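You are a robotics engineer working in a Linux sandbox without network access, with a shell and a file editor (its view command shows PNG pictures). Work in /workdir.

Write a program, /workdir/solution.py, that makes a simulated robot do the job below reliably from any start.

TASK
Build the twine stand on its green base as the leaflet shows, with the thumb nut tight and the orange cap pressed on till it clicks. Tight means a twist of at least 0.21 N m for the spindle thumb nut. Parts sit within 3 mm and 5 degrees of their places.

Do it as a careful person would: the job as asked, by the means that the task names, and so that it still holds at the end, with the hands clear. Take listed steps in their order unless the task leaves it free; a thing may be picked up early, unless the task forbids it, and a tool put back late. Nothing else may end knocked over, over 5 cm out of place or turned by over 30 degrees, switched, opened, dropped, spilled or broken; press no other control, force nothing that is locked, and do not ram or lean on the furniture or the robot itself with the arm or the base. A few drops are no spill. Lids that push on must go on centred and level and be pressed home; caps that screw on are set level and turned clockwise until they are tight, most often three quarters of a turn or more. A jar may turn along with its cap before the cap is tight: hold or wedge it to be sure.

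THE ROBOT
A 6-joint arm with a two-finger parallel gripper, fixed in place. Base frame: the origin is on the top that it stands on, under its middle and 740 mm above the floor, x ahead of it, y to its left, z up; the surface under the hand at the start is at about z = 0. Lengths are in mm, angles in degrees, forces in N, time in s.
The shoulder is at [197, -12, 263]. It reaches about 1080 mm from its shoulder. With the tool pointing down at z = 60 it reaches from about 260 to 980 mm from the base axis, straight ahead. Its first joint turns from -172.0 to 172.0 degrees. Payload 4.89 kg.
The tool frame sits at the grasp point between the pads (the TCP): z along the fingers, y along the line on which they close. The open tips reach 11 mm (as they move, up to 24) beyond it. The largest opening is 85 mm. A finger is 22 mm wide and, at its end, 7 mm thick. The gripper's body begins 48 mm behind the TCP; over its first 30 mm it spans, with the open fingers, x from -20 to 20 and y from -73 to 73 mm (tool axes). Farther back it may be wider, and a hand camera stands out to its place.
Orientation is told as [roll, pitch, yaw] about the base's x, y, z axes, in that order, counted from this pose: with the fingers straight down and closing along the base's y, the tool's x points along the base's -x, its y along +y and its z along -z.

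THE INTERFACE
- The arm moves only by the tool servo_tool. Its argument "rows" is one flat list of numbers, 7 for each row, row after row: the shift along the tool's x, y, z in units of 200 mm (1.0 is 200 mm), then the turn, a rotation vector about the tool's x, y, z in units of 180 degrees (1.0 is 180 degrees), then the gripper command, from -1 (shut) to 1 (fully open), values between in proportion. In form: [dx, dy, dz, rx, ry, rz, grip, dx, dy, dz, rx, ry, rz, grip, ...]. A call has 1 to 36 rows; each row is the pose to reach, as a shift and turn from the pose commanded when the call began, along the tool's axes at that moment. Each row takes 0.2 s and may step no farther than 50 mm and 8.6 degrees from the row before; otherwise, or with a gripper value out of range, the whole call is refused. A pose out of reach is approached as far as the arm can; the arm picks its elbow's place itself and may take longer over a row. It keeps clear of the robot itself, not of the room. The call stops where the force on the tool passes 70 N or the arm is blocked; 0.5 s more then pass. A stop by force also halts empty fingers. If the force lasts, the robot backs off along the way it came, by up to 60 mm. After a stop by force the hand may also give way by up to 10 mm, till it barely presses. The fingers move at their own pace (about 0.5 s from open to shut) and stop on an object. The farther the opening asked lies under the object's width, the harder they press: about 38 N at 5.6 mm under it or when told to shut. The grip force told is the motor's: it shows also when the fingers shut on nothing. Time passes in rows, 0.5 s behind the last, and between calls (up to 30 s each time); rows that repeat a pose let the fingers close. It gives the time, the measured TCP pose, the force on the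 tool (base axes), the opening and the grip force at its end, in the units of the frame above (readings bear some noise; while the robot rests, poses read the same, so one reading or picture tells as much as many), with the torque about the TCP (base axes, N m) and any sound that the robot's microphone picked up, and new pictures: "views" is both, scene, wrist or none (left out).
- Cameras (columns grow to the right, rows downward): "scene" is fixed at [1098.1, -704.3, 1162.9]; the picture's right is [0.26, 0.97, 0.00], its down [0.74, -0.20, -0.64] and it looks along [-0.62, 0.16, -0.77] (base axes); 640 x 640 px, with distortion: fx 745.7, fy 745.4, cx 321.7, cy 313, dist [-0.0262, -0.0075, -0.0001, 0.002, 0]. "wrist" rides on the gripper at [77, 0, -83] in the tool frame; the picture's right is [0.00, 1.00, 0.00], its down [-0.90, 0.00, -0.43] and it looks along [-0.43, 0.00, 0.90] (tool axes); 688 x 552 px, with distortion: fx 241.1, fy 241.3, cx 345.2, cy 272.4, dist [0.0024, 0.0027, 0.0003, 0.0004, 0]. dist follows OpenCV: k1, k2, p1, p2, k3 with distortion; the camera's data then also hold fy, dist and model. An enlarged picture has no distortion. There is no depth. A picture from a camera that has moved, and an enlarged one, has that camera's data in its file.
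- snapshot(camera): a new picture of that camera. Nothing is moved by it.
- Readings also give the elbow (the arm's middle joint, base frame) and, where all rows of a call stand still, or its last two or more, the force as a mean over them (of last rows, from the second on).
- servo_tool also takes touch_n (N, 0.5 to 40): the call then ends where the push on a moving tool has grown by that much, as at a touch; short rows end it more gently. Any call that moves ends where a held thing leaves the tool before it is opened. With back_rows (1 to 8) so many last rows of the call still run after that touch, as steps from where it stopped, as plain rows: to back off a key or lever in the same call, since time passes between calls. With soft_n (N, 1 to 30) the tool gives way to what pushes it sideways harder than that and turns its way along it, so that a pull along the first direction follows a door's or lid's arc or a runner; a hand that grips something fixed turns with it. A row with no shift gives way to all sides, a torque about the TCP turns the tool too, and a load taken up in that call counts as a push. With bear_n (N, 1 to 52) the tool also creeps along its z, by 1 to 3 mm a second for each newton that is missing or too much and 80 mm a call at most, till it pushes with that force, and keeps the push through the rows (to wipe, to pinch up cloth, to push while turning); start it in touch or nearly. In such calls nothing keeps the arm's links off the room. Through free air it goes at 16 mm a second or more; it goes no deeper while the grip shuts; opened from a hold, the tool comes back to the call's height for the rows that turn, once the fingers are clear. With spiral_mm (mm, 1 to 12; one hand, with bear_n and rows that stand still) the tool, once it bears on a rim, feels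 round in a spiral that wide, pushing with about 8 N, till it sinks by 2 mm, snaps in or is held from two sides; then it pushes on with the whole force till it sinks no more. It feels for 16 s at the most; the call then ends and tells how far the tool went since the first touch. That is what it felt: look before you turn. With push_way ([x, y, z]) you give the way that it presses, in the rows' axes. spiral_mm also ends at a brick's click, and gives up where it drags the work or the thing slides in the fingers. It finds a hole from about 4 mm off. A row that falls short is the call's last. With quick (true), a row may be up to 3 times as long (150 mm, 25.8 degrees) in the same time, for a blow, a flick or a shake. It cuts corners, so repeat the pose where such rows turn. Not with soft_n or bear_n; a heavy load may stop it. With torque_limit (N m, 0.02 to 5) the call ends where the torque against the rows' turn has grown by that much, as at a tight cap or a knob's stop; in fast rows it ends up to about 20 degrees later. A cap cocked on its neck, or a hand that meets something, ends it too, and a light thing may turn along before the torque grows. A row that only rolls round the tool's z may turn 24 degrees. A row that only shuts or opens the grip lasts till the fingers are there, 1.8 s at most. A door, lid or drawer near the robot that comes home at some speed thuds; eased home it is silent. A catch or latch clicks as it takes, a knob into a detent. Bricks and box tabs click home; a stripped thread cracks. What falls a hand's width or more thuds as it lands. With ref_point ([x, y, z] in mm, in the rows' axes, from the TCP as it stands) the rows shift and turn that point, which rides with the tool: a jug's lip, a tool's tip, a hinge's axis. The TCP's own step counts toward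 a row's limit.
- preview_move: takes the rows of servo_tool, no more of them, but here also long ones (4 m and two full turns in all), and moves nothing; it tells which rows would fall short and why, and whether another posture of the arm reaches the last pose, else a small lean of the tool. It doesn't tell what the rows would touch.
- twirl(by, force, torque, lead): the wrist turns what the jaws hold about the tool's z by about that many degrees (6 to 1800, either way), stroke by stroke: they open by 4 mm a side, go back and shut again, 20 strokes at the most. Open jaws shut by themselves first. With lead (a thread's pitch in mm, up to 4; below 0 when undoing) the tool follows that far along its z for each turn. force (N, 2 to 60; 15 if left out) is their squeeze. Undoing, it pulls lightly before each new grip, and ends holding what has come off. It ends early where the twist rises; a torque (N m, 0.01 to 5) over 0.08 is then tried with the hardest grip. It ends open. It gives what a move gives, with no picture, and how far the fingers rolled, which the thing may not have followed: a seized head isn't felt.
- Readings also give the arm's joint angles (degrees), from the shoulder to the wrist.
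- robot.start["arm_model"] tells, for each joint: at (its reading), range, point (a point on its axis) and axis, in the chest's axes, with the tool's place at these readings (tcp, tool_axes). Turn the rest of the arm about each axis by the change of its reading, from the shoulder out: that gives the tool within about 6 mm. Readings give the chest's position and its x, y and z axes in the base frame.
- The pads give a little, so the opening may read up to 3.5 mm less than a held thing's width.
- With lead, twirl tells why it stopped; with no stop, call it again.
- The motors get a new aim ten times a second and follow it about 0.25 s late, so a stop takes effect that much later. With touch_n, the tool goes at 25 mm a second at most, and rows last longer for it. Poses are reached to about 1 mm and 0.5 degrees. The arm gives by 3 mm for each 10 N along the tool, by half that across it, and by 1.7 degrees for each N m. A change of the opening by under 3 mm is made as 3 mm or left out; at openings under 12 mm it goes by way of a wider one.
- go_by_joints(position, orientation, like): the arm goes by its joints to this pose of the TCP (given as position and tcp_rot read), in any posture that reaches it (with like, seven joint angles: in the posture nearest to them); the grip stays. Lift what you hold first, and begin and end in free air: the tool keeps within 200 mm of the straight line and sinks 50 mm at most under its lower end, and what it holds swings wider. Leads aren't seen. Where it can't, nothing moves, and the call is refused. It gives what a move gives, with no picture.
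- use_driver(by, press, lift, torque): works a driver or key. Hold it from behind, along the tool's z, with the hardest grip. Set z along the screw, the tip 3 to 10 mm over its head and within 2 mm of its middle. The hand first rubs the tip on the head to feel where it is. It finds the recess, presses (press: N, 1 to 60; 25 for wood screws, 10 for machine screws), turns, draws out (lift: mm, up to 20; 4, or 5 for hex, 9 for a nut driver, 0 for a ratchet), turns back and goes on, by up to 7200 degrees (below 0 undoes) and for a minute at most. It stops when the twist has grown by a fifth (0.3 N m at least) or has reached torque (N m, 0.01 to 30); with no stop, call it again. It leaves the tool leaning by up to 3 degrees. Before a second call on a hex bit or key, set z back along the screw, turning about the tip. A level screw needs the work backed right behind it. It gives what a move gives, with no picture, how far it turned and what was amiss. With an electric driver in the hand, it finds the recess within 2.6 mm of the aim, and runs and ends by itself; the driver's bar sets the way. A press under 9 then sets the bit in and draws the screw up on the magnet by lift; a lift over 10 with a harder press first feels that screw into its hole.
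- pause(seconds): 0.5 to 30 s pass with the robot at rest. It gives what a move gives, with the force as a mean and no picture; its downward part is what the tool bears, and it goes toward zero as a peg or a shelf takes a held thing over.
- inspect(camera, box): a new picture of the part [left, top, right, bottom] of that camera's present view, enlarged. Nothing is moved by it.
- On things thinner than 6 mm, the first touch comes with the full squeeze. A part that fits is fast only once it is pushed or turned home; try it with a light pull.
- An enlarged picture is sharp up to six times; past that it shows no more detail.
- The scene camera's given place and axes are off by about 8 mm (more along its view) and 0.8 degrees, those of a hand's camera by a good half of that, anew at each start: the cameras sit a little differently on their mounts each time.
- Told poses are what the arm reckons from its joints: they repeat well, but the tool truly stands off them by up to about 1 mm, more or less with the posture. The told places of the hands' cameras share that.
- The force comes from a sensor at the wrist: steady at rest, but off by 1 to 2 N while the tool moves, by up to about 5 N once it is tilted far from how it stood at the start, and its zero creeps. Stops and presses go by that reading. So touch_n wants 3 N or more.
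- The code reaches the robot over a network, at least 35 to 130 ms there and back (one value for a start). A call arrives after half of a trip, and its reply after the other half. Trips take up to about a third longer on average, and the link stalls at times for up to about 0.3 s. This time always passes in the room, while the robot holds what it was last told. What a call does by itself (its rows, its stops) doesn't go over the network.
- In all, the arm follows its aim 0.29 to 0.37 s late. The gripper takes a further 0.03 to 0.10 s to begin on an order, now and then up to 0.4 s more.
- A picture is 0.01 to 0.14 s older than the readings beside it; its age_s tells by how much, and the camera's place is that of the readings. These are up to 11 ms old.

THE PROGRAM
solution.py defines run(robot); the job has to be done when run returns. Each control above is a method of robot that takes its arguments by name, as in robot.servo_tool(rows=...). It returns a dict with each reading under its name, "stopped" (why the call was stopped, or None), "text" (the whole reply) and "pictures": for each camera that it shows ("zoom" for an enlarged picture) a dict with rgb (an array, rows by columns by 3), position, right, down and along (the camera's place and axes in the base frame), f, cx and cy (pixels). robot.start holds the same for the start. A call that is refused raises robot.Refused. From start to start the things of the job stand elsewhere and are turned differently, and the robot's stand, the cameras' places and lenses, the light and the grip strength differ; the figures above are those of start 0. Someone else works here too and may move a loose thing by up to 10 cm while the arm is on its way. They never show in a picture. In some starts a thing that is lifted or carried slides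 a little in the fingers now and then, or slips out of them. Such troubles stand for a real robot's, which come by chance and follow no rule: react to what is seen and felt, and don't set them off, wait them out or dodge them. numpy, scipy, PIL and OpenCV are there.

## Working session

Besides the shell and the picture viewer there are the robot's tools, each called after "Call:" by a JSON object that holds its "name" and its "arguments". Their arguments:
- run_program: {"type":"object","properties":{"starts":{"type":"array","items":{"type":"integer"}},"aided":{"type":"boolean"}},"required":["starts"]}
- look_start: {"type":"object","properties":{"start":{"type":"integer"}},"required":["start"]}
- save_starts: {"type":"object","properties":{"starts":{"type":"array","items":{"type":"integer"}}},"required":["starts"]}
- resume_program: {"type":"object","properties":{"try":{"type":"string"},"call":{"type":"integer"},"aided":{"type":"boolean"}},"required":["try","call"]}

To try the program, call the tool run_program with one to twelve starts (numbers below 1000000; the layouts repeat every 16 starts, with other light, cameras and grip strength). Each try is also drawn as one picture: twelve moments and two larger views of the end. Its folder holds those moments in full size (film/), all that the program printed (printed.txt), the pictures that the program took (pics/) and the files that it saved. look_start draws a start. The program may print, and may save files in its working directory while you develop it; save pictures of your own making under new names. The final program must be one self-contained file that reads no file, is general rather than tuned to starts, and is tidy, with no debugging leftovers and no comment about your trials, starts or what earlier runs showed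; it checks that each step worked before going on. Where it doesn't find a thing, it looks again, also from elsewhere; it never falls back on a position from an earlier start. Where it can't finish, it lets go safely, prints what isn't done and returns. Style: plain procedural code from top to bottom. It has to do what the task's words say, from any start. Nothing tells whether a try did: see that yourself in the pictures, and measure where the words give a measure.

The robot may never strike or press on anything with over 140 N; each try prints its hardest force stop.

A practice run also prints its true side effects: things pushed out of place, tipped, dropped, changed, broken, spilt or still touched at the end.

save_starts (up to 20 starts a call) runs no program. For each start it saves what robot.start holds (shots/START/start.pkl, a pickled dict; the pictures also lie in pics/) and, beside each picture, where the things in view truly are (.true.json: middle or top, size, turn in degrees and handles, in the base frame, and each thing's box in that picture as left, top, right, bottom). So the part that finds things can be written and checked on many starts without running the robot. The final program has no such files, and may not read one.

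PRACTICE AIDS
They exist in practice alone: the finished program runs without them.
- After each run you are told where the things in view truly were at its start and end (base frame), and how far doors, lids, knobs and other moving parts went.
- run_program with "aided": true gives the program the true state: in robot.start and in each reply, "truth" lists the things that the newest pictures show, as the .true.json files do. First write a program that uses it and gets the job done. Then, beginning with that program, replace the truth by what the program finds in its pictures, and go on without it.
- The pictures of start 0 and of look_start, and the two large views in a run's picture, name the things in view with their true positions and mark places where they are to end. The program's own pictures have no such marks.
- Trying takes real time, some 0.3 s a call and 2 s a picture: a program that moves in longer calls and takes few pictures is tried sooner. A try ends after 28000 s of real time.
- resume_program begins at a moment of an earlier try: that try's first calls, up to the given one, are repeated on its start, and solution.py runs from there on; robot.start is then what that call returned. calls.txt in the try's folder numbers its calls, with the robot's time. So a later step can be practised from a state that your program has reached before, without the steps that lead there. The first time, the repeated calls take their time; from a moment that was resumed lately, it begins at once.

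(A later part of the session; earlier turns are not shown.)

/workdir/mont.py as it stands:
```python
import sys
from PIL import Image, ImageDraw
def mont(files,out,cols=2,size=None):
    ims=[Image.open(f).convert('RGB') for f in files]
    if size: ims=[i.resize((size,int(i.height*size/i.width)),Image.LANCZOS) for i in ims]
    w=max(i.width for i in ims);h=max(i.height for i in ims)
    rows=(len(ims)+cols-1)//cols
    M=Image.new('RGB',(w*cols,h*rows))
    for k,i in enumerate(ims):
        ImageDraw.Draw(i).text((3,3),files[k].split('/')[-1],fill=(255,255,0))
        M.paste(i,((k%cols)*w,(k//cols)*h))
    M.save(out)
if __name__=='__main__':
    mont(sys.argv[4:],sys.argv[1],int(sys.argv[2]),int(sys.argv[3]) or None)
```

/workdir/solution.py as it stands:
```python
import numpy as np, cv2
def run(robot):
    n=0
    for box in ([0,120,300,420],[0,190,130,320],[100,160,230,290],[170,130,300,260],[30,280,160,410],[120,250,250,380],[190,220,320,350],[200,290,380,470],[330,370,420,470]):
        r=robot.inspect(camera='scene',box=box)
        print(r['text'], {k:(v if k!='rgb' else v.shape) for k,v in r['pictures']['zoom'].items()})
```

View /tmp/m.png

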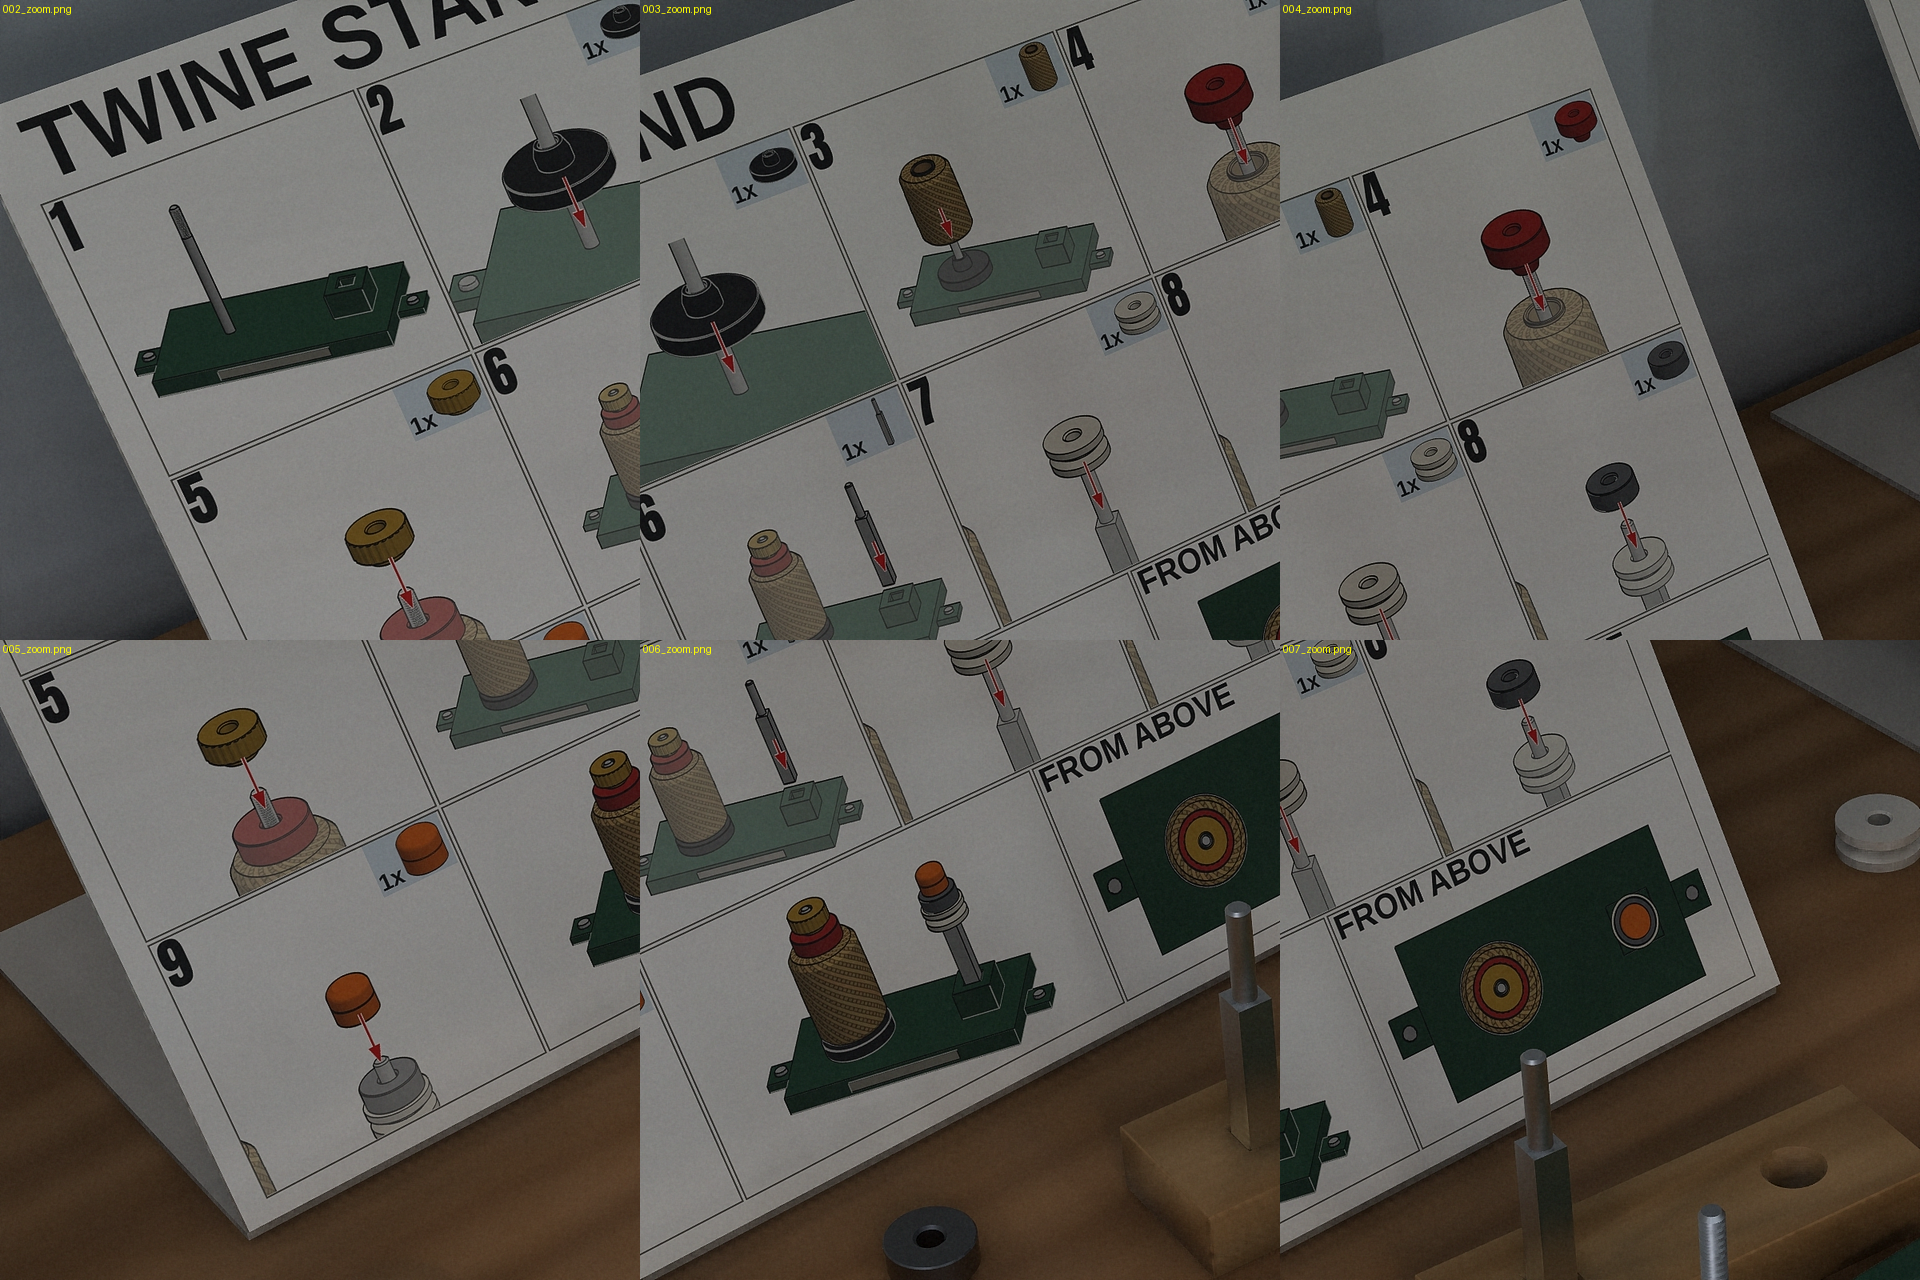

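View /tmp/m2.png

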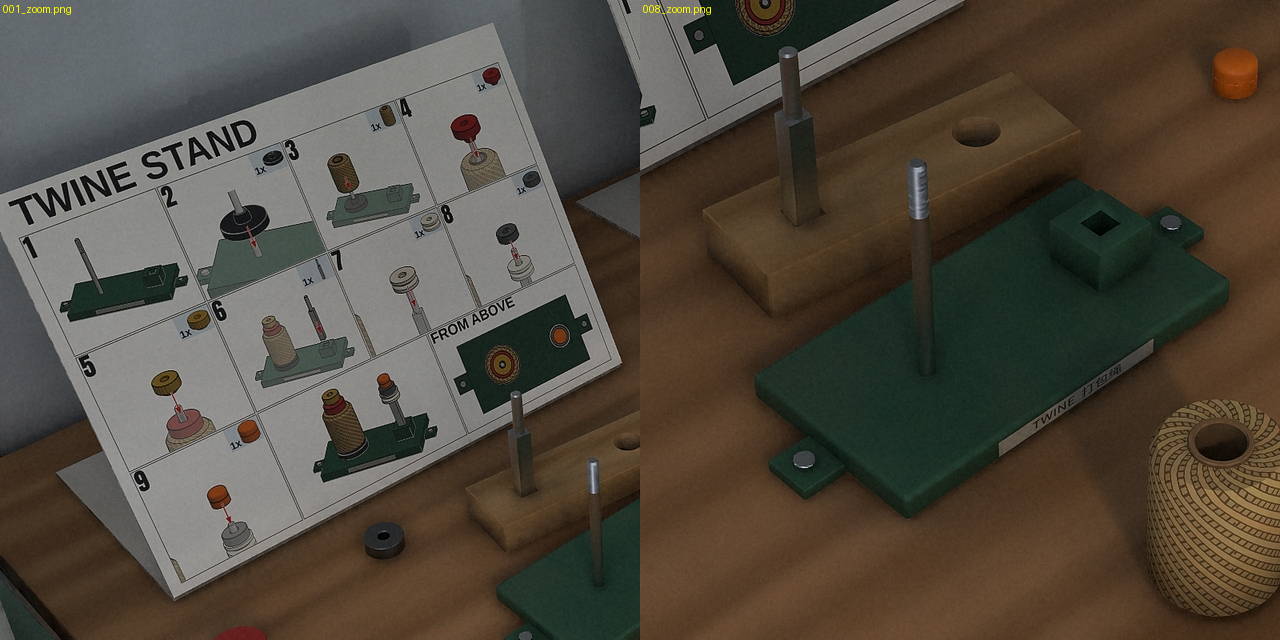

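```bash
cd /workdir; mkdir -p dev; cat > dev/lib0.py <<'EOF'
import numpy as np, cv2, pickle
from scipy.spatial.transform import Rotation as Rot
DOWN=np.diag([-1.,1.,-1.])
S={}
def Rof(rpy): return Rot.from_euler('xyz',rpy,degrees=True).as_matrix()@DOWN
def yawR(y): return Rof([0,0,y])
def note(r,tag=''):
    if 'position' in r:
        S['p']=np.array(r['position'],float); S['R']=Rof(r['tcp_rot']); S['r']=r
    if tag: print(tag,'|',r['text'].replace('\n','; ').split('; joint')[0], '|', r.get('stopped'), '|', r['text'].split('chest axes')[-1].split('\n',1)[-1][:300] if '\n' in r['text'].split('chest axes')[-1] else '')
    return r
def init(robot):
    S['robot']=robot; note(robot.start); S['g']=float(np.clip(robot.start['width']/42.5-1,-1,1)) if robot.start['grip_force']<1 else -1; S['log']=[]
def G(w): return float(np.clip(w/42.5-1,-1,1))
def move(p=None,R=None,w=None,step=40,rot=8,tag='',hold=0,**kw):
    p=S['p'] if p is None else np.array(p,float); R=S['R'] if R is None else R
    if w is not None: S['g']=G(w)
    d=S['R'].T@(p-S['p']); rv=Rot.from_matrix(S['R'].T@R).as_rotvec(degrees=True)
    n=int(max(1,np.ceil(np.linalg.norm(d)/step),np.ceil(np.linalg.norm(rv)/rot)))
    if n+hold>36:
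        f=30/n
        move(S['p']+(p-S['p'])*f,S['R']@Rot.from_rotvec(rv*f,degrees=True).as_matrix(),None,step*1.01,rot*1.01,**kw)
        return move(p,R,None,step,rot,tag,hold,**kw)
    rows=[]
    for i in list(range(1,n+1))+[n]*hold: rows+=list(d*i/n/200)+list(rv*i/n/180)+[S['g']]
    return note(S['robot'].servo_tool(rows=[float(x) for x in rows],**kw),tag)
def still(n=1,w=None,tag='',**kw):
    if w is not None: S['g']=G(w)
    return note(S['robot'].servo_tool(rows=[0,0,0,0,0,0,S['g']]*n,**kw),tag)
def exact(p,R,**kw):
    move(p,R,**kw); return move(p,R)
def wristcam():
    R=S['R'];return dict(position=S['p']+R@[77,0,-83],right=R@[0,1,0],down=R@[-.903,0,-.43],along=R@[-.43,0,.903],f=241.1,cx=345.2,cy=272.4)
def proj(c,P):
    d=np.asarray(P,float)-c['position']; z=d@c['along']
    return np.stack([c['cx']+c['f']*(d@c['right'])/z,c['cy']+c['f']*(d@c['down'])/z],-1)
def zoom(P,half=58,cam='wrist',tag=''):
    c=wristcam() if cam=='wrist' else S['robot'].start['pictures']['scene'] if 'scene' in S['robot'].start.get('pictures',{}) else S['scene']
    W,H=(688,552) if cam=='wrist' else (640,640)
    u,v=proj(c,P); hv=half*H/W
    u=np.clip(u,half,W-half);v=np.clip(v,hv,H-hv)
    r=S['robot'].inspect(camera=cam,box=[int(u-half),int(v-hv),int(u+half),int(v+hv)])
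    pic=r['pictures']['zoom']
    S['log'].append(dict(tag=tag,P=np.array(P),p=S['p'],R=S['R'],pic=pic))
    return pic
def save():
    pickle.dump(S['log'],open('log.pkl','wb'))
EOF
cat > dev/e1.py <<'EOF'
def run(robot):
    init(robot)
    T={t['name']:t for t in robot.start['truth']}
    print(robot.start['truth'][:2])
    r=move([700,-190,300],yawR(0),tag='m',views='both'); print(r['text']); print(r.keys())
    r=move([700,-190,300],yawR(0),tag='m2')
    r=robot.snapshot(camera='wrist'); print(r['text'],r.keys())
    for n in ['spool carrier','twine spool','spindle thumb nut','post cap']:
        c=np.array(T[n]['centre'])
        move([c[0],c[1],200],yawR(0),tag='over')
        exact([c[0],c[1],c[2]*2+35],yawR(0),tag=n)
        zoom(c,half=80,tag=n)
        exact([c[0]+77,c[1],c[2]*2+60],yawR(0),tag=n)
        zoom(c,half=80,tag=n)
        move(S['p']*[1,1,0]+[0,0,200])
    save()
EOF
cat dev/lib0.py dev/e1.py > solution.py
```

```text
(no output)
```

Call:
{"name": "run_program", "arguments": {"starts": [3], "aided": true}}

```text
start 3: the program ran to its end; ended at 38 s after 35 calls; force stops 0; side effects: none; picture: runs/003_start3/film.png
truly, at the start (base frame, mm): spool carrier middle [781.0, 10.0, 11.0], turned 67.0 degrees; twine spool middle [688.0, -34.0, 37.0], turned 146.0 degrees; centring cone middle [924.0, -302.0, 12.0], turned -25.0 degrees; square guide post middle [686.0, -293.0, 61.0], turned 173.0 degrees; guide pulley middle [413.0, -430.0, 7.0], turned -86.0 degrees; drag weight middle [783.0, -338.0, 6.0], turned 127.0 degrees; spindle thumb nut middle [451.0, -174.0, 8.0], turned 16.0 degrees; post cap middle [455.0, -245.0, 9.0], turned 142.0 degrees; large round battery middle [316.0, -338.0, 31.0], turned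 -180.0 degrees; medium round battery middle [382.0, -298.0, 25.0], turned -130.0 degrees; large round battery middle [316.0, -263.0, 31.0], turned 155.0 degrees; battery leaflet middle [144.0, -527.0, 133.0], turned -180.0 degrees; medium round battery middle [382.0, -223.0, 25.0], turned -155.0 degrees; battery case lid middle [144.0, -343.0, 43.0], turned -180.0 degrees; large round battery middle [316.0, -188.0, 31.0], turned 130.0 degrees; twine stand leaflet middle [714.0, -484.0, 133.0], turned 179.0 degrees
truly, at the end (base frame, mm): spool carrier middle [781.0, 10.0, 11.0], turned 67.0 degrees; twine spool middle [688.0, -34.0, 37.0], turned 146.0 degrees; centring cone middle [924.0, -302.0, 12.0], turned -25.0 degrees; square guide post middle [686.0, -293.0, 61.0], turned 173.0 degrees; guide pulley middle [413.0, -430.0, 7.0], turned -86.0 degrees; drag weight middle [783.0, -338.0, 6.0], turned 127.0 degrees; spindle thumb nut middle [451.0, -174.0, 8.0], turned 16.0 degrees; post cap middle [455.0, -245.0, 9.0], turned 142.0 degrees; drilled beech block middle [636.0, -287.0, 13.0], turned 173.0 degrees; medium round battery middle [382.0, -223.0, 25.0], turned -155.0 degrees; medium round battery middle [382.0, -298.0, 25.0], turned -130.0 degrees; large round battery middle [316.0, -263.0, 31.0], turned 155.0 degrees; large round battery middle [316.0, -188.0, 31.0], turned 130.0 degrees; large round battery middle [316.0, -338.0, 31.0], turned -180.0 degrees; twine stand leaflet middle [714.0, -484.0, 133.0], turned 179.0 degrees; battery case lid middle [144.0, -343.0, 43.0], turned -180.0 degrees
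hest position', 'chest axes', 'truth', 'pictures'])
m2 | clock: 4.6; position: [699.7, -190.6, 300.2]; tcp_rot: [0.0, 0.0, 0.0]; force: [-1.1, 0.0, 0.9]; wrist_torque: [-0.01, -0.16, 0.0]; width: 85.2; grip_force: 0.0 | None | 
taken dict_keys(['stopped', 'text', 'taken', 'truth', 'pictures'])
over | clock: 6.7; position: [780.8, 9.8, 199.4]; tcp_rot: [-0.1, 0.1, 0.0]; force: [-0.3, -0.1, 0.7]; wrist_torque: [0.02, -0.06, 0.0]; width: 85.2; grip_force: 0.0 | None | 
spool carrier | clock: 8.2; position: [781.6, 10.4, 57.6]; tcp_rot: [0.0, 0.0, 0.0]; force: [-0.1, 0.4, 0.3]; wrist_torque: [-0.07, -0.02, 0.04]; width: 85.2; grip_force: 0.1 | None | 
spool carrier | clock: 10.6; position: [858.2, 10.7, 81.8]; tcp_rot: [0.0, 0.1, 0.0]; force: [-0.7, 0.5, 0.2]; wrist_torque: [-0.11, -0.12, 0.03]; width: 85.2; grip_force: 0.1 | None | 
over | clock: 14.7; position: [687.6, -34.0, 199.3]; tcp_rot: [0.1, -0.2, 0.0]; force: [-0.6, 0.9, 0.7]; wrist_torque: [-0.15, -0.05, 0.01]; width: 85.2; grip_force: 0.1 | None | 
twine spool | clock: 16.0; position: [688.0, -33.9, 109.4]; tcp_rot: [0.0, 0.0, 0.0]; force: [-0.1, -0.1, 0.7]; wrist_torque: [0.0, -0.02, -0.01]; width: 85.2; grip_force: 0.0 | None | 
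twine spool | clock: 18.4; position: [765.0, -34.3, 134.6]; tcp_rot: [0.0, 0.1, 0.0]; force: [0.0, 0.3, 0.2]; wrist_torque: [-0.08, -0.01, 0.01]; width: 85.2; grip_force: 0.1 | None | 
over | clock: 23.1; position: [450.6, -173.7, 200.4]; tcp_rot: [0.1, -0.2, 0.0]; force: [-0.1, 0.5, 0.0]; wrist_torque: [-0.08, 0.0, 0.01]; width: 85.2; grip_force: 0.0 | None | 
spindle thumb nut | clock: 24.7; position: [450.2, -174.0, 51.6]; tcp_rot: [0.0, 0.1, 0.0]; force: [-0.9, 0.1, 0.8]; wrist_torque: [-0.02, -0.12, 0.01]; width: 85.2; grip_force: 0.0 | None | 
spindle thumb nut | clock: 27.1; position: [528.4, -173.5, 75.7]; tcp_rot: [-0.1, 0.3, 0.0]; force: [-1.2, 0.6, 0.0]; wrist_torque: [-0.09, -0.2, 0.02]; width: 85.2; grip_force: 0.0 | None | 
over | clock: 31.0; position: [454.8, -244.8, 199.4]; tcp_rot: [0.2, -0.3, 0.0]; force: [-0.1, 0.2, 0.2]; wrist_torque: [-0.03, -0.01, 0.01]; width: 85.2; grip_force: 0.0 | None | 
post cap | clock: 32.5; position: [455.2, -245.1, 53.0]; tcp_rot: [-0.2, 0.2, 0.0]; force: [0.3, 0.4, 0.9]; wrist_torque: [-0.07, 0.05, 0.02]; width: 85.2; grip_force: 0.1 | None | 
post cap | clock: 35.0; position: [532.2, -245.0, 77.5]; tcp_rot: [0.0, 0.1, 0.0]; force: [-0.5, 0.8, 0.1]; wrist_torque: [-0.12, -0.1, 0.0]; width: 85.2; grip_force: 0.1 | None |
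```

Call:
{"name": "save_starts", "arguments": {"starts": [16,17,18,19,22,27,35,43]}}

```text
shots/16: start.pkl, pics/000_scene.true.json, pics/000_wrist.true.json
shots/17: start.pkl, pics/000_scene.true.json, pics/000_wrist.true.json
shots/18: start.pkl, pics/000_scene.true.json, pics/000_wrist.true.json
shots/19: start.pkl, pics/000_scene.true.json, pics/000_wrist.true.json
shots/22: start.pkl, pics/000_scene.true.json, pics/000_wrist.true.json
shots/27: start.pkl, pics/000_scene.true.json, pics/000_wrist.true.json
shots/35: start.pkl, pics/000_scene.true.json, pics/000_wrist.true.json
shots/43: start.pkl, pics/000_scene.true.json, pics/000_wrist.true.json
```

```bash
cd /workdir; head -40 runs/003_start3/printed.txt | cut -c1-600; ls runs/003_start3 runs/003_start3/pics; python3 mont.py /tmp/m.png 4 480 runs/003_start3/pics/*zoom*.png;  python3 -c "
import pickle,json
for s in (0,16,3,19,35,11,27,43):
    d=pickle.load(open(f'shots/{s}/start.pkl','rb'))
    print('==',s,d['position'],d['tcp_rot'],'cam',d['pictures']['scene']['position'],d['pictures']['scene']['f'],d['pictures']['wrist']['f'],d['pictures']['wrist']['rgb'].shape, d['pictures']['wrist']['dist'],[ (t['centre']) for t in json.load(open(f'shots/{s}/pics/000_scene.true.json'))['things'][:3]])
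"
```

```text
[{'name': 'spool carrier', 'centre': [781.0, 10.0, 11.0], 'size': [56.0, 56.0, 21.0], 'yaw': 67.0, 'tilt': 0, 'foot_top_z': [0.0, 21.0]}, {'name': 'twine spool', 'centre': [688.0, -34.0, 37.0], 'size': [54.0, 54.0, 74.0], 'yaw': 146.0, 'tilt': 0, 'foot_top_z': [0.0, 74.0]}]
m | clock: 3.6; position: [700.2, -189.7, 300.1]; tcp_rot: [0.0, 0.0, 0.0]; force: [-0.8, -0.2, 0.6]; wrist_torque: [0.02, -0.12, -0.01]; width: 85.2; grip_force: 0.2 | None | 
clock: 3.6
position: [700.2, -189.7, 300.1]
tcp_rot: [0.0, 0.0, 0.0]
force: [-0.8, -0.2, 0.6]
wrist_torque: [0.02, -0.12, -0.01]
width: 85.2
grip_force: 0.2
joint angles: [-28.1, 24.6, 0.0, 81.3, 105.9, 90.0, -28.1]
elbow: [219.0, -77.1, 649.2]
joints allow a turn about the tool's z of: [200.0, -140.0]
chest position: [-0.0, -0.0, 263.0]
chest axes: [[1.0, 0.0, 0.0], [0.0, 1.0, 0.0], [0.0, 0.0, 1.0]]
dict_keys(['stopped', 'text', 'clock', 'position', 'tcp_rot', 'force', 'wrist_torque', 'width', 'grip_force', 'joint angles', 'elbow', "joints allow a turn about the tool's z of", 'chest position', 'chest axes', 'truth', 'pictures'])
m2 | clock: 4.6; position: [699.7, -190.6, 300.2]; tcp_rot: [0.0, 0.0, 0.0]; force: [-1.1, 0.0, 0.9]; wrist_torque: [-0.01, -0.16, 0.0]; width: 85.2; grip_force: 0.0 | None | 
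taken dict_keys(['stopped', 'text', 'taken', 'truth', 'pictures'])
over | clock: 6.7; position: [780.8, 9.8, 199.4]; tcp_rot: [-0.1, 0.1, 0.0]; force: [-0.3, -0.1, 0.7]; wrist_torque: [0.02, -0.06, 0.0]; width: 85.2; grip_force: 0.0 | None | 
spool carrier | clock: 8.2; position: [781.6, 10.4, 57.6]; tcp_rot: [0.0, 0.0, 0.0]; force: [-0.1, 0.4, 0.3]; wrist_torque: [-0.07, -0.02, 0.04]; width: 85.2; grip_force: 0.1 | None | 
spool carrier | clock: 10.6; position: [858.2, 10.7, 81.8]; tcp_rot: [0.0, 0.1, 0.0]; force: [-0.7, 0.5, 0.2]; wrist_torque: [-0.11, -0.12, 0.03]; width: 85.2; grip_force: 0.1 | None | 
over | clock: 14.7; position: [687.6, -34.0, 199.3]; tcp_rot: [0.1, -0.2, 0.0]; force: [-0.6, 0.9, 0.7]; wrist_torque: [-0.15, -0.05, 0.01]; width: 85.2; grip_force: 0.1 | None | 
twine spool | clock: 16.0; position: [688.0, -33.9, 109.4]; tcp_rot: [0.0, 0.0, 0.0]; force: [-0.1, -0.1, 0.7]; wrist_torque: [0.0, -0.02, -0.01]; width: 85.2; grip_force: 0.0 | None | 
twine spool | clock: 18.4; position: [765.0, -34.3, 134.6]; tcp_rot: [0.0, 0.1, 0.0]; force: [0.0, 0.3, 0.2]; wrist_torque: [-0.08, -0.01, 0.01]; width: 85.2; grip_force: 0.1 | None | 
over | clock: 23.1; position: [450.6, -173.7, 200.4]; tcp_rot: [0.1, -0.2, 0.0]; force: [-0.1, 0.5, 0.0]; wrist_torque: [-0.08, 0.0, 0.01]; width: 85.2; grip_force: 0.0 | None | 
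spindle thumb nut | clock: 24.7; position: [450.2, -174.0, 51.6]; tcp_rot: [0.0, 0.1, 0.0]; force: [-0.9, 0.1, 0.8]; wrist_torque: [-0.02, -0.12, 0.01]; width: 85.2; grip_force: 0.0 | None | 
spindle thumb nut | clock: 27.1; position: [528.4, -173.5, 75.7]; tcp_rot: [-0.1, 0.3, 0.0]; force: [-1.2, 0.6, 0.0]; wrist_torque: [-0.09, -0.2, 0.02]; width: 85.2; grip_force: 0.0 | None | 
over | clock: 31.0; position: [454.8, -244.8, 199.4]; tcp_rot: [0.2, -0.3, 0.0]; force: [-0.1, 0.2, 0.2]; wrist_torque: [-0.03, -0.01, 0.01]; width: 85.2; grip_force: 0.0 | None | 
post cap | clock: 32.5; position: [455.2, -245.1, 53.0]; tcp_rot: [-0.2, 0.2, 0.0]; force: [0.3, 0.4, 0.9]; wrist_torque: [-0.07, 0.05, 0.02]; width: 85.2; grip_force: 0.1 | None | 
post cap | clock: 35.0; position: [532.2, -245.0, 77.5]; tcp_rot: [0.0, 0.1, 0.0]; force: [-0.5, 0.8, 0.1]; wrist_torque: [-0.12, -0.1, 0.0]; width: 85.2; grip_force: 0.1 | None | 
runs/003_start3:
calls.txt
film
film.png
log.pkl
pics
printed.txt
solution.py

runs/003_start3/pics:
000_scene.json
000_scene.png
000_wrist.json
000_wrist.png
001_scene.json
001_scene.png
001_wrist.json
001_wrist.png
003_wrist.json
003_wrist.png
008_zoom.json
008_zoom.png
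011_zoom.json
011_zoom.png
017_zoom.json
017_zoom.png
020_zoom.json
020_zoom.png
027_zoom.json
027_zoom.png
030_zoom.json
030_zoom.png
036_zoom.json
036_zoom.png
039_zoom.json
039_zoom.png
== 0 [146.2, -553.4, 388.9] [0.0, 0.0, 0.0] cam [1098.1 -704.3 1162.9] 745.7 241.1 (552, 688, 3) [0.0024 0.0027 0.0003 0.0004 0.    ] [[250.0, -877.0, 11.0], [456.0, -621.0, 37.0], [123.0, -373.0, 12.0]]
== 16 [105.8, -435.1, 353.5] [0.0, 0.0, 0.0] cam [1418.8 -593.1  800.7] 777.6 241.1 (552, 688, 3) [0.0024 0.0027 0.0003 0.0004 0.    ] [[250.0, -877.0, 11.0], [455.0, -621.0, 37.0], [123.0, -373.0, 12.0]]
== 3 [399.2, -421.2, 360.4] [0.0, 0.0, 0.0] cam [1201.   415.   780.1] 734.5 241.1 (552, 688, 3) [0.0024 0.0027 0.0003 0.0004 0.    ] [[781.0, 10.0, 11.0], [688.0, -34.0, 37.0], [924.0, -302.0, 12.0]]
== 19 [268.4, -369.9, 340.7] [0.0, 0.0, -0.1] cam [1219.9    8.8  858.5] 563.4 241.1 (552, 688, 3) [0.0024 0.0027 0.0003 0.0004 0.    ] [[782.0, 9.0, 11.0], [689.0, -34.0, 37.0], [925.0, -303.0, 12.0]]
== 35 [502.3, 6.6, 348.1] [-0.1, 0.0, 0.0] cam [1477.6  606.5  915.3] 848.4 241.1 (552, 688, 3) [0.0024 0.0027 0.0003 0.0004 0.    ] [[781.0, 10.0, 11.0], [688.0, -34.0, 37.0], [924.0, -302.0, 12.0]]
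== 11 [127.4, 56.0, 352.8] [-22.6, 32.4, 14.1] cam [1301.5 -380.6  888.1] 584.8 241.1 (552, 688, 3) [0.0024 0.0027 0.0003 0.0004 0.    ] [[901.0, -322.0, 11.0], [593.0, -98.0, 37.0], [969.0, -28.0, 13.0]]
== 27 [127.2, 55.9, 352.3] [-22.7, 32.3, 14.1] cam [1221.3 -849.5  712.4] 653.1 241.1 (552, 688, 3) [0.0024 0.0027 0.0003 0.0004 0.    ] [[901.0, -322.0, 11.0], [593.0, -98.0, 37.0], [969.0, -28.0, 13.0]]
== 43 [349.4, 169.0, 298.3] [0.0, 0.0, 0.0] cam [1526.  -862.   960.3] 833.3 241.1 (552, 688, 3) [0.0024 0.0027 0.0003 0.0004 0.    ] [[901.0, -322.0, 11.0], [593.0, -98.0, 37.0], [969.0, -28.0, 13.0]]
```

View /tmp/m.png

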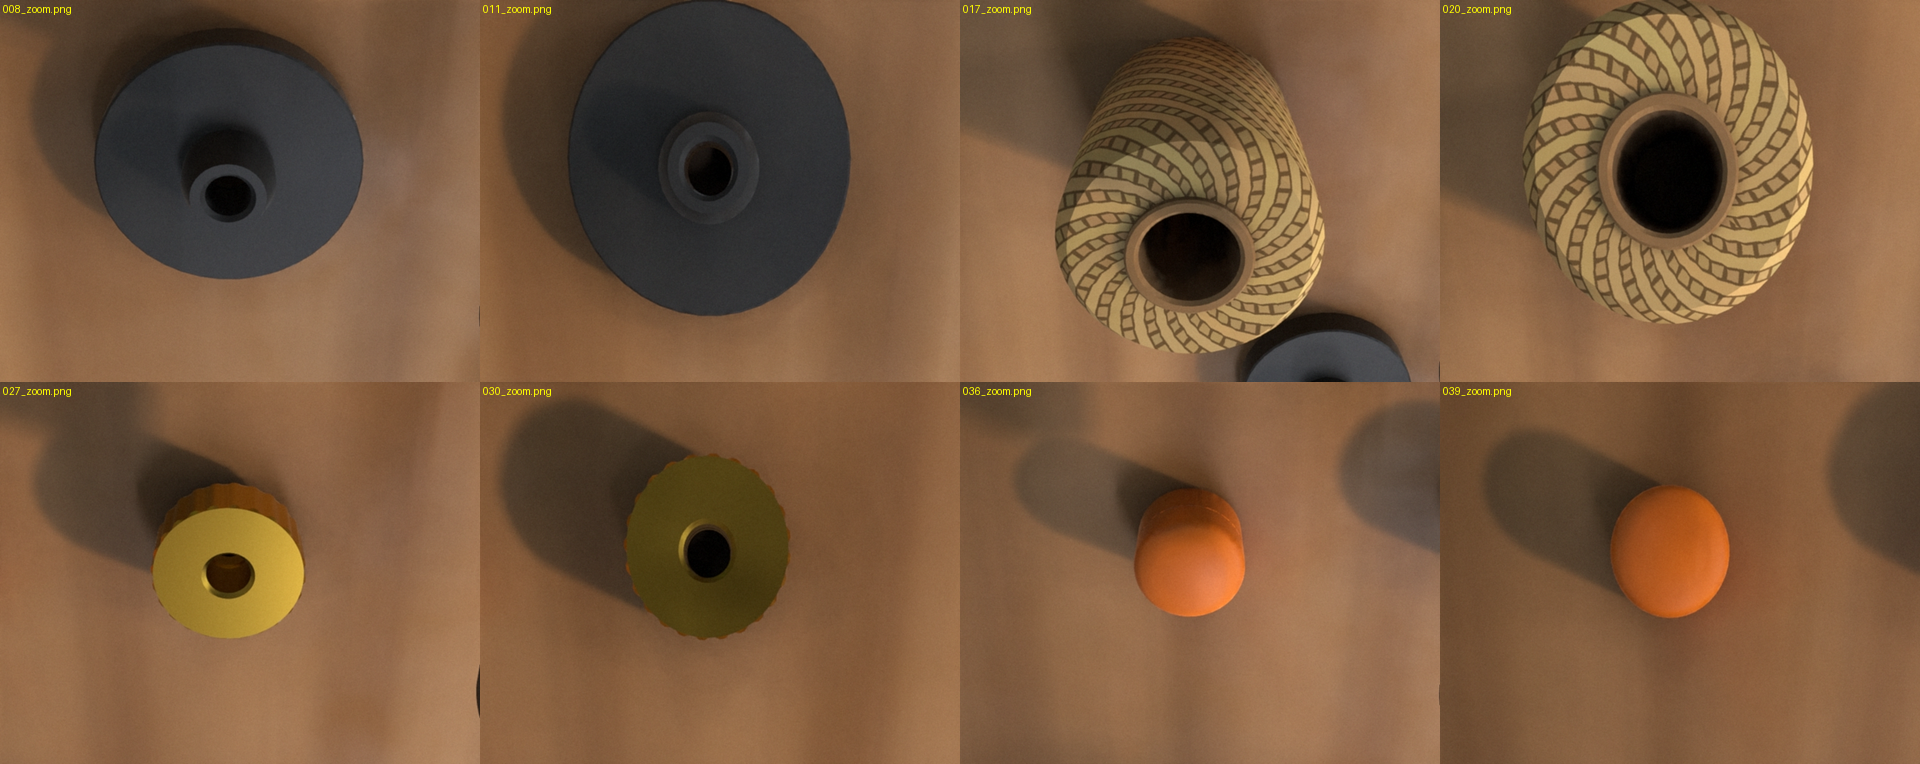

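View /workdir/runs/003_start3/pics/001_wrist.png

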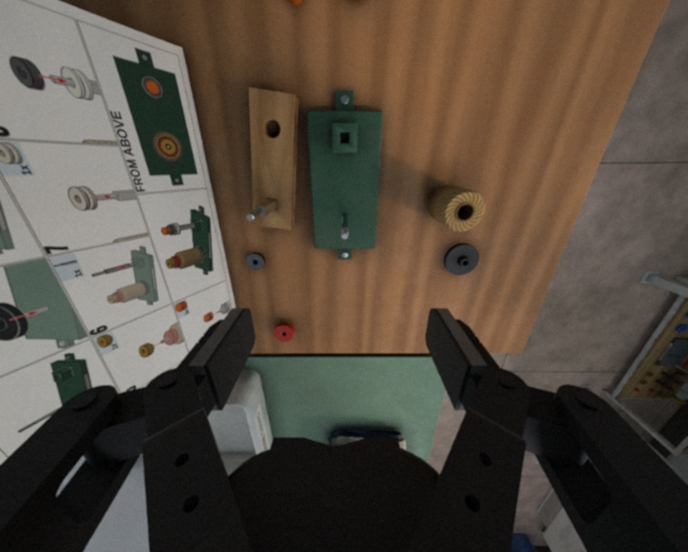

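View /workdir/runs/003_start3/film.png

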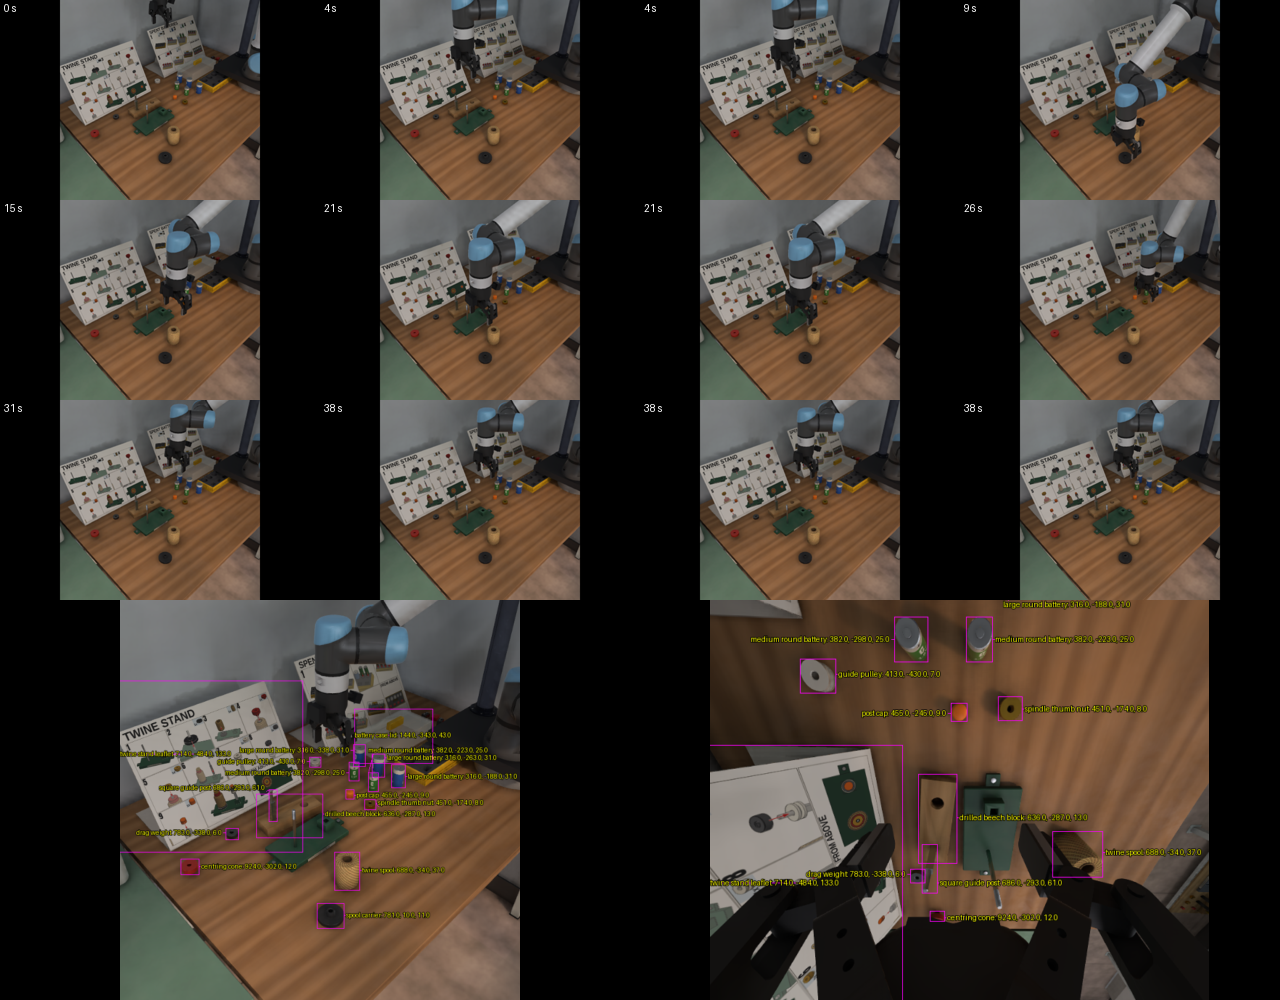

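```bash
cd /workdir; cat > dev/lib0.py <<'EOF'
import numpy as np, cv2, pickle
from scipy.spatial.transform import Rotation as Rot
DOWN=np.diag([-1.,1.,-1.])
S={}
np.set_printoptions(precision=2,suppress=True,linewidth=160)
def Rof(rpy): return Rot.from_euler('xyz',rpy,degrees=True).as_matrix()@DOWN
def yawR(y): return Rof([0,0,y])
SKIP=('joint angles','elbow','joints allow','chest')
def note(r,tag=''):
    if 'position' in r:
        S['p']=np.array(r['position'],float); S['R']=Rof(r['tcp_rot']); S['r']=r
    if tag: print(tag,'|','; '.join(l for l in r['text'].split('\n') if not l.startswith(SKIP)).replace('position','p').replace('tcp_rot','r').replace('wrist_torque','tq').replace('grip_force','gf').replace('clock','t'),'|',r.get('stopped') or '')
    return r
def sync(): S['cp'],S['cR']=S['p'].copy(),S['R'].copy()
def init(robot):
    S['robot']=robot; note(robot.start); sync(); S['g']=float(np.clip(robot.start['width']/42.5-1,-1,1)) if robot.start['grip_force']<1 else -1; S['log']=[]
    if 'scene' in robot.start.get('pictures',{}): S['scene']=robot.start['pictures']['scene']
def G(w): return float(np.clip(w/42.5-1,-1,1))
def move(p=None,R=None,w=None,step=40,rot=8,tag='',hold=0,**kw):
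    p=S['cp'] if p is None else np.array(p,float); R=S['cR'] if R is None else R
    if w is not None: S['g']=G(w)
    d=S['cR'].T@(p-S['cp']); rv=Rot.from_matrix(S['cR'].T@R).as_rotvec(degrees=True)
    n=int(max(1,np.ceil(np.linalg.norm(d)/step),np.ceil(np.linalg.norm(rv)/rot)))
    if n+hold>36:
        f=30/n
        r=move(S['cp']+(p-S['cp'])*f,S['cR']@Rot.from_rotvec(rv*f,degrees=True).as_matrix(),None,step*1.01,rot*1.01,**kw)
        if r['stopped']: return note(r,tag)
        return move(p,R,None,step,rot,tag,hold,**kw)
    rows=[]
    for i in list(range(1,n+1))+[n]*hold: rows+=list(d*i/n/200)+list(rv*i/n/180)+[S['g']]
    r=note(S['robot'].servo_tool(rows=[float(x) for x in rows],**kw),tag)
    if r['stopped'] or 'bear_n' in kw or 'soft_n' in kw: sync()
    else: S['cp'],S['cR']=p.copy(),R.copy()
    return r
def rel(dx=0,dy=0,dz=0,**kw): return move(S['cp']+[dx,dy,dz],**kw)
def still(n=1,w=None,tag='',**kw):
    if w is not None: S['g']=G(w)
    r=note(S['robot'].servo_tool(rows=[0,0,0,0,0,0,S['g']]*n,**kw),tag)
    if r['stopped'] or 'bear_n' in kw or 'soft_n' in kw: sync()
    return r
def wristcam():
    R=S['R'];return dict(position=S['p']+R@[77,0,-83],right=R@[0,1,0],down=R@[-.903,0,-.43],along=R@[-.43,0,.903],f=241.1,cx=345.2,cy=272.4)
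def proj(c,P):
    d=np.asarray(P,float)-c['position']; z=d@c['along']
    return np.stack([c['cx']+c['f']*(d@c['right'])/z,c['cy']+c['f']*(d@c['down'])/z],-1)
def zoom(P,half=58,cam='wrist',tag=''):
    if cam=='scene' and 'scene' not in S: S['scene']=S['robot'].snapshot(camera='scene')['pictures']['scene']
    c=wristcam() if cam=='wrist' else S['scene']
    W,H=(688,552) if cam=='wrist' else (640,640)
    u,v=proj(c,P); hv=half*H/W
    u=np.clip(u,half,W-half);v=np.clip(v,hv,H-hv)
    r=S['robot'].inspect(camera=cam,box=[int(u-half),int(v-hv),int(u+half),int(v+hv)])
    pic=r['pictures']['zoom']
    S['log'].append(dict(tag=tag,P=np.array(P),p=S['p'],R=S['R'],cp=S['cp'],cR=S['cR'],pic=pic,truth=r.get('truth')))
    return pic
def truth(name,r=None):
    r=r or S['robot'].snapshot(camera='scene')
    for t in r['truth']:
        if name in t['name']: return t
def save():
    pickle.dump(S['log'],open('log.pkl','wb'))
EOF
cat > dev/e2.py <<'EOF'
def run(robot):
    init(robot)
    T={t['name']:t for t in robot.start['truth']}
    move([700,-190,300],yawR(0),tag='m')
    for y in (0,90,-90):
        for z in (240,165):
            move([700,-190,z],yawR(y),tag='m',hold=2)
            zoom([660,-190,50],half=150,tag='base')
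            zoom([700,-190,135],half=58,tag='tip')
    move([700,-190,165],yawR(0),tag='m',hold=2)
    move([680,-190,165],yawR(0),tag='m',hold=2)
    zoom([600,-190,30],half=58,tag='socket')
    move([686,-293,165],yawR(0),w=40,tag='m',hold=2)
    zoom([686,-293,90],half=80,tag='post')
    move([686+77,-293,165],yawR(0),tag='m',hold=2)
    zoom([686,-293,90],half=58,tag='post')
    move([780,-290,200],yawR(0))
    for n in ['centring cone','drag weight']:
        c=np.array(T[n]['centre'])
        move([c[0],c[1],200],yawR(0),tag='over')
        move([c[0],c[1],120],yawR(0),tag=n,hold=2)
        zoom(c,half=58,tag=n)
        move(S['cp']*[1,1,0]+[0,0,200])
    move([800,0,200],yawR(40))
    for w in (85,45,0):
        still(4,w=w,tag='w')
        zoom([800,0,270],half=130,cam='scene',tag='grip')
        robot.snapshot(camera='wrist')
    move([800,0,200],yawR(130))
    zoom([800,0,270],half=130,cam='scene',tag='grip')
    for w in (0,20,40,60,85):
        move([800,100,60],yawR(0),w=w,hold=3)
        move([800,100,-5],touch_n=4,step=3,tag=f'touch {w}')
        still(3,tag='after')
        rel(dz=10,tag='up10')
    zoom([924,-302,10],half=53,cam='scene',tag='cone')
    zoom([451,-174,10],half=53,cam='scene',tag='nut')
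    zoom([413,-430,10],half=53,cam='scene',tag='pulley')
    save()
EOF
cat dev/lib0.py dev/e2.py > solution.py
```

```text
(no output)
```

Call:
{"name": "run_program", "arguments": {"starts": [3], "aided": true}}

```text
start 3: the program ran to its end; ended at 92 s after 70 calls; force stops 0; side effects: none; picture: runs/005_start3/film.png
truly, at the start (base frame, mm): spool carrier middle [781.0, 10.0, 11.0], turned 67.0 degrees; twine spool middle [688.0, -34.0, 37.0], turned 146.0 degrees; centring cone middle [924.0, -302.0, 12.0], turned -25.0 degrees; square guide post middle [686.0, -293.0, 61.0], turned 173.0 degrees; guide pulley middle [413.0, -430.0, 7.0], turned -86.0 degrees; drag weight middle [783.0, -338.0, 6.0], turned 127.0 degrees; spindle thumb nut middle [451.0, -174.0, 8.0], turned 16.0 degrees; post cap middle [455.0, -245.0, 9.0], turned 142.0 degrees; large round battery middle [316.0, -338.0, 31.0], turned -180.0 degrees; medium round battery middle [382.0, -298.0, 25.0], turned -130.0 degrees; large round battery middle [316.0, -263.0, 31.0], turned 155.0 degrees; battery leaflet middle [144.0, -527.0, 133.0], turned -180.0 degrees; medium round battery middle [382.0, -223.0, 25.0], turned -155.0 degrees; battery case lid middle [144.0, -343.0, 43.0], turned -180.0 degrees; large round battery middle [316.0, -188.0, 31.0], turned 130.0 degrees; twine stand leaflet middle [714.0, -484.0, 133.0], turned 179.0 degrees
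truly, at the end (base frame, mm): spool carrier middle [781.0, 10.0, 11.0], turned 67.0 degrees; twine spool middle [688.0, -34.0, 37.0], turned 146.0 degrees; centring cone middle [924.0, -302.0, 12.0], turned -25.0 degrees; square guide post middle [686.0, -293.0, 61.0], turned 173.0 degrees; guide pulley middle [413.0, -430.0, 7.0], turned -86.0 degrees; drag weight middle [783.0, -338.0, 6.0], turned 127.0 degrees; drilled beech block middle [636.0, -287.0, 13.0], turned 173.0 degrees
0.1, -0.2, 0.1]; force: [-0.5, 0.2, 0.4]; mean force: [-0.55, 0.29, 0.56]; tq: [-0.03, -0.1, 0.0]; width: 20.0; gf: 0.0 | 
up10 | t: 68.2; p: [799.5, 99.4, 33.8]; r: [-0.1, -0.2, 0.1]; force: [-0.1, 0.3, 0.3]; tq: [-0.04, -0.01, 0.01]; width: 20.0; gf: 0.0 | 
touch 40 | t: 73.2; p: [800.3, 100.1, 22.7]; r: [0.1, 0.1, 0.1]; force: [-0.5, 0.3, 1.3]; tq: [-0.08, -0.08, 0.0]; width: 40.0; gf: 0.1; stopped in row 15: the force on the tool changed by as much as was asked; the commanded pose now lies on the row's line, as far along as the tool got | stopped in row 15: the force on the tool changed by as much as was asked; the commanded pose now lies on the row's line, as far along as the tool got
after | t: 74.6; p: [800.3, 100.1, 22.8]; r: [0.2, 0.1, 0.1]; force: [-0.3, 0.5, 0.7]; mean force: [-0.29, 0.46, 0.91]; tq: [-0.1, -0.05, 0.0]; width: 40.0; gf: 0.0 | 
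up10 | t: 75.5; p: [800.0, 100.2, 32.6]; r: [0.2, 0.2, 0.1]; force: [-0.3, 0.9, -0.3]; tq: [-0.14, -0.07, 0.0]; width: 40.0; gf: 0.1 | 
touch 60 | t: 80.9; p: [800.3, 100.3, 19.2]; r: [0.1, 0.1, -0.5]; force: [-0.4, 0.4, 1.3]; tq: [-0.09, -0.04, 0.0]; width: 60.0; gf: 0.1; stopped in row 16: the force on the tool changed by as much as was asked; the commanded pose now lies on the row's line, as far along as the tool got | stopped in row 16: the force on the tool changed by as much as was asked; the commanded pose now lies on the row's line, as far along as the tool got
after | t: 82.4; p: [800.3, 100.3, 19.2]; r: [0.2, 0.1, -0.4]; force: [-0.4, 0.3, 1.1]; mean force: [-0.3, 0.27, 1.02]; tq: [-0.08, -0.05, 0.01]; width: 60.0; gf: 0.2 | 
up10 | t: 83.4; p: [800.0, 100.6, 28.3]; r: [0.2, 0.2, -0.4]; force: [-0.1, 0.2, 0.3]; tq: [-0.03, -0.02, 0.0]; width: 60.0; gf: 0.0 | 
touch 85 | t: 89.2; p: [799.7, 100.0, 10.9]; r: [0.0, -0.2, 0.1]; force: [-0.5, -0.5, 2.8]; tq: [0.06, -0.03, 0.02]; width: 85.2; gf: 0.0; stopped in row 19: the force on the tool changed by as much as was asked; the commanded pose now lies on the row's line, as far along as the tool got | stopped in row 19: the force on the tool changed by as much as was asked; the commanded pose now lies on the row's line, as far along as the tool got
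after | t: 90.6; p: [799.6, 100.1, 11.0]; r: [-0.1, -0.2, 0.1]; force: [-0.5, -0.5, 2.6]; mean force: [-0.43, -0.55, 2.44]; tq: [0.04, -0.06, 0.02]; width: 85.2; gf: 0.5 | 
up10 | t: 91.5; p: [799.4, 100.2, 20.9]; r: [-0.1, -0.2, 0.1]; force: [-0.2, -0.2, 0.0]; tq: [0.04, -0.05, 0.0]; width: 84.8; gf: 0.0 |
```

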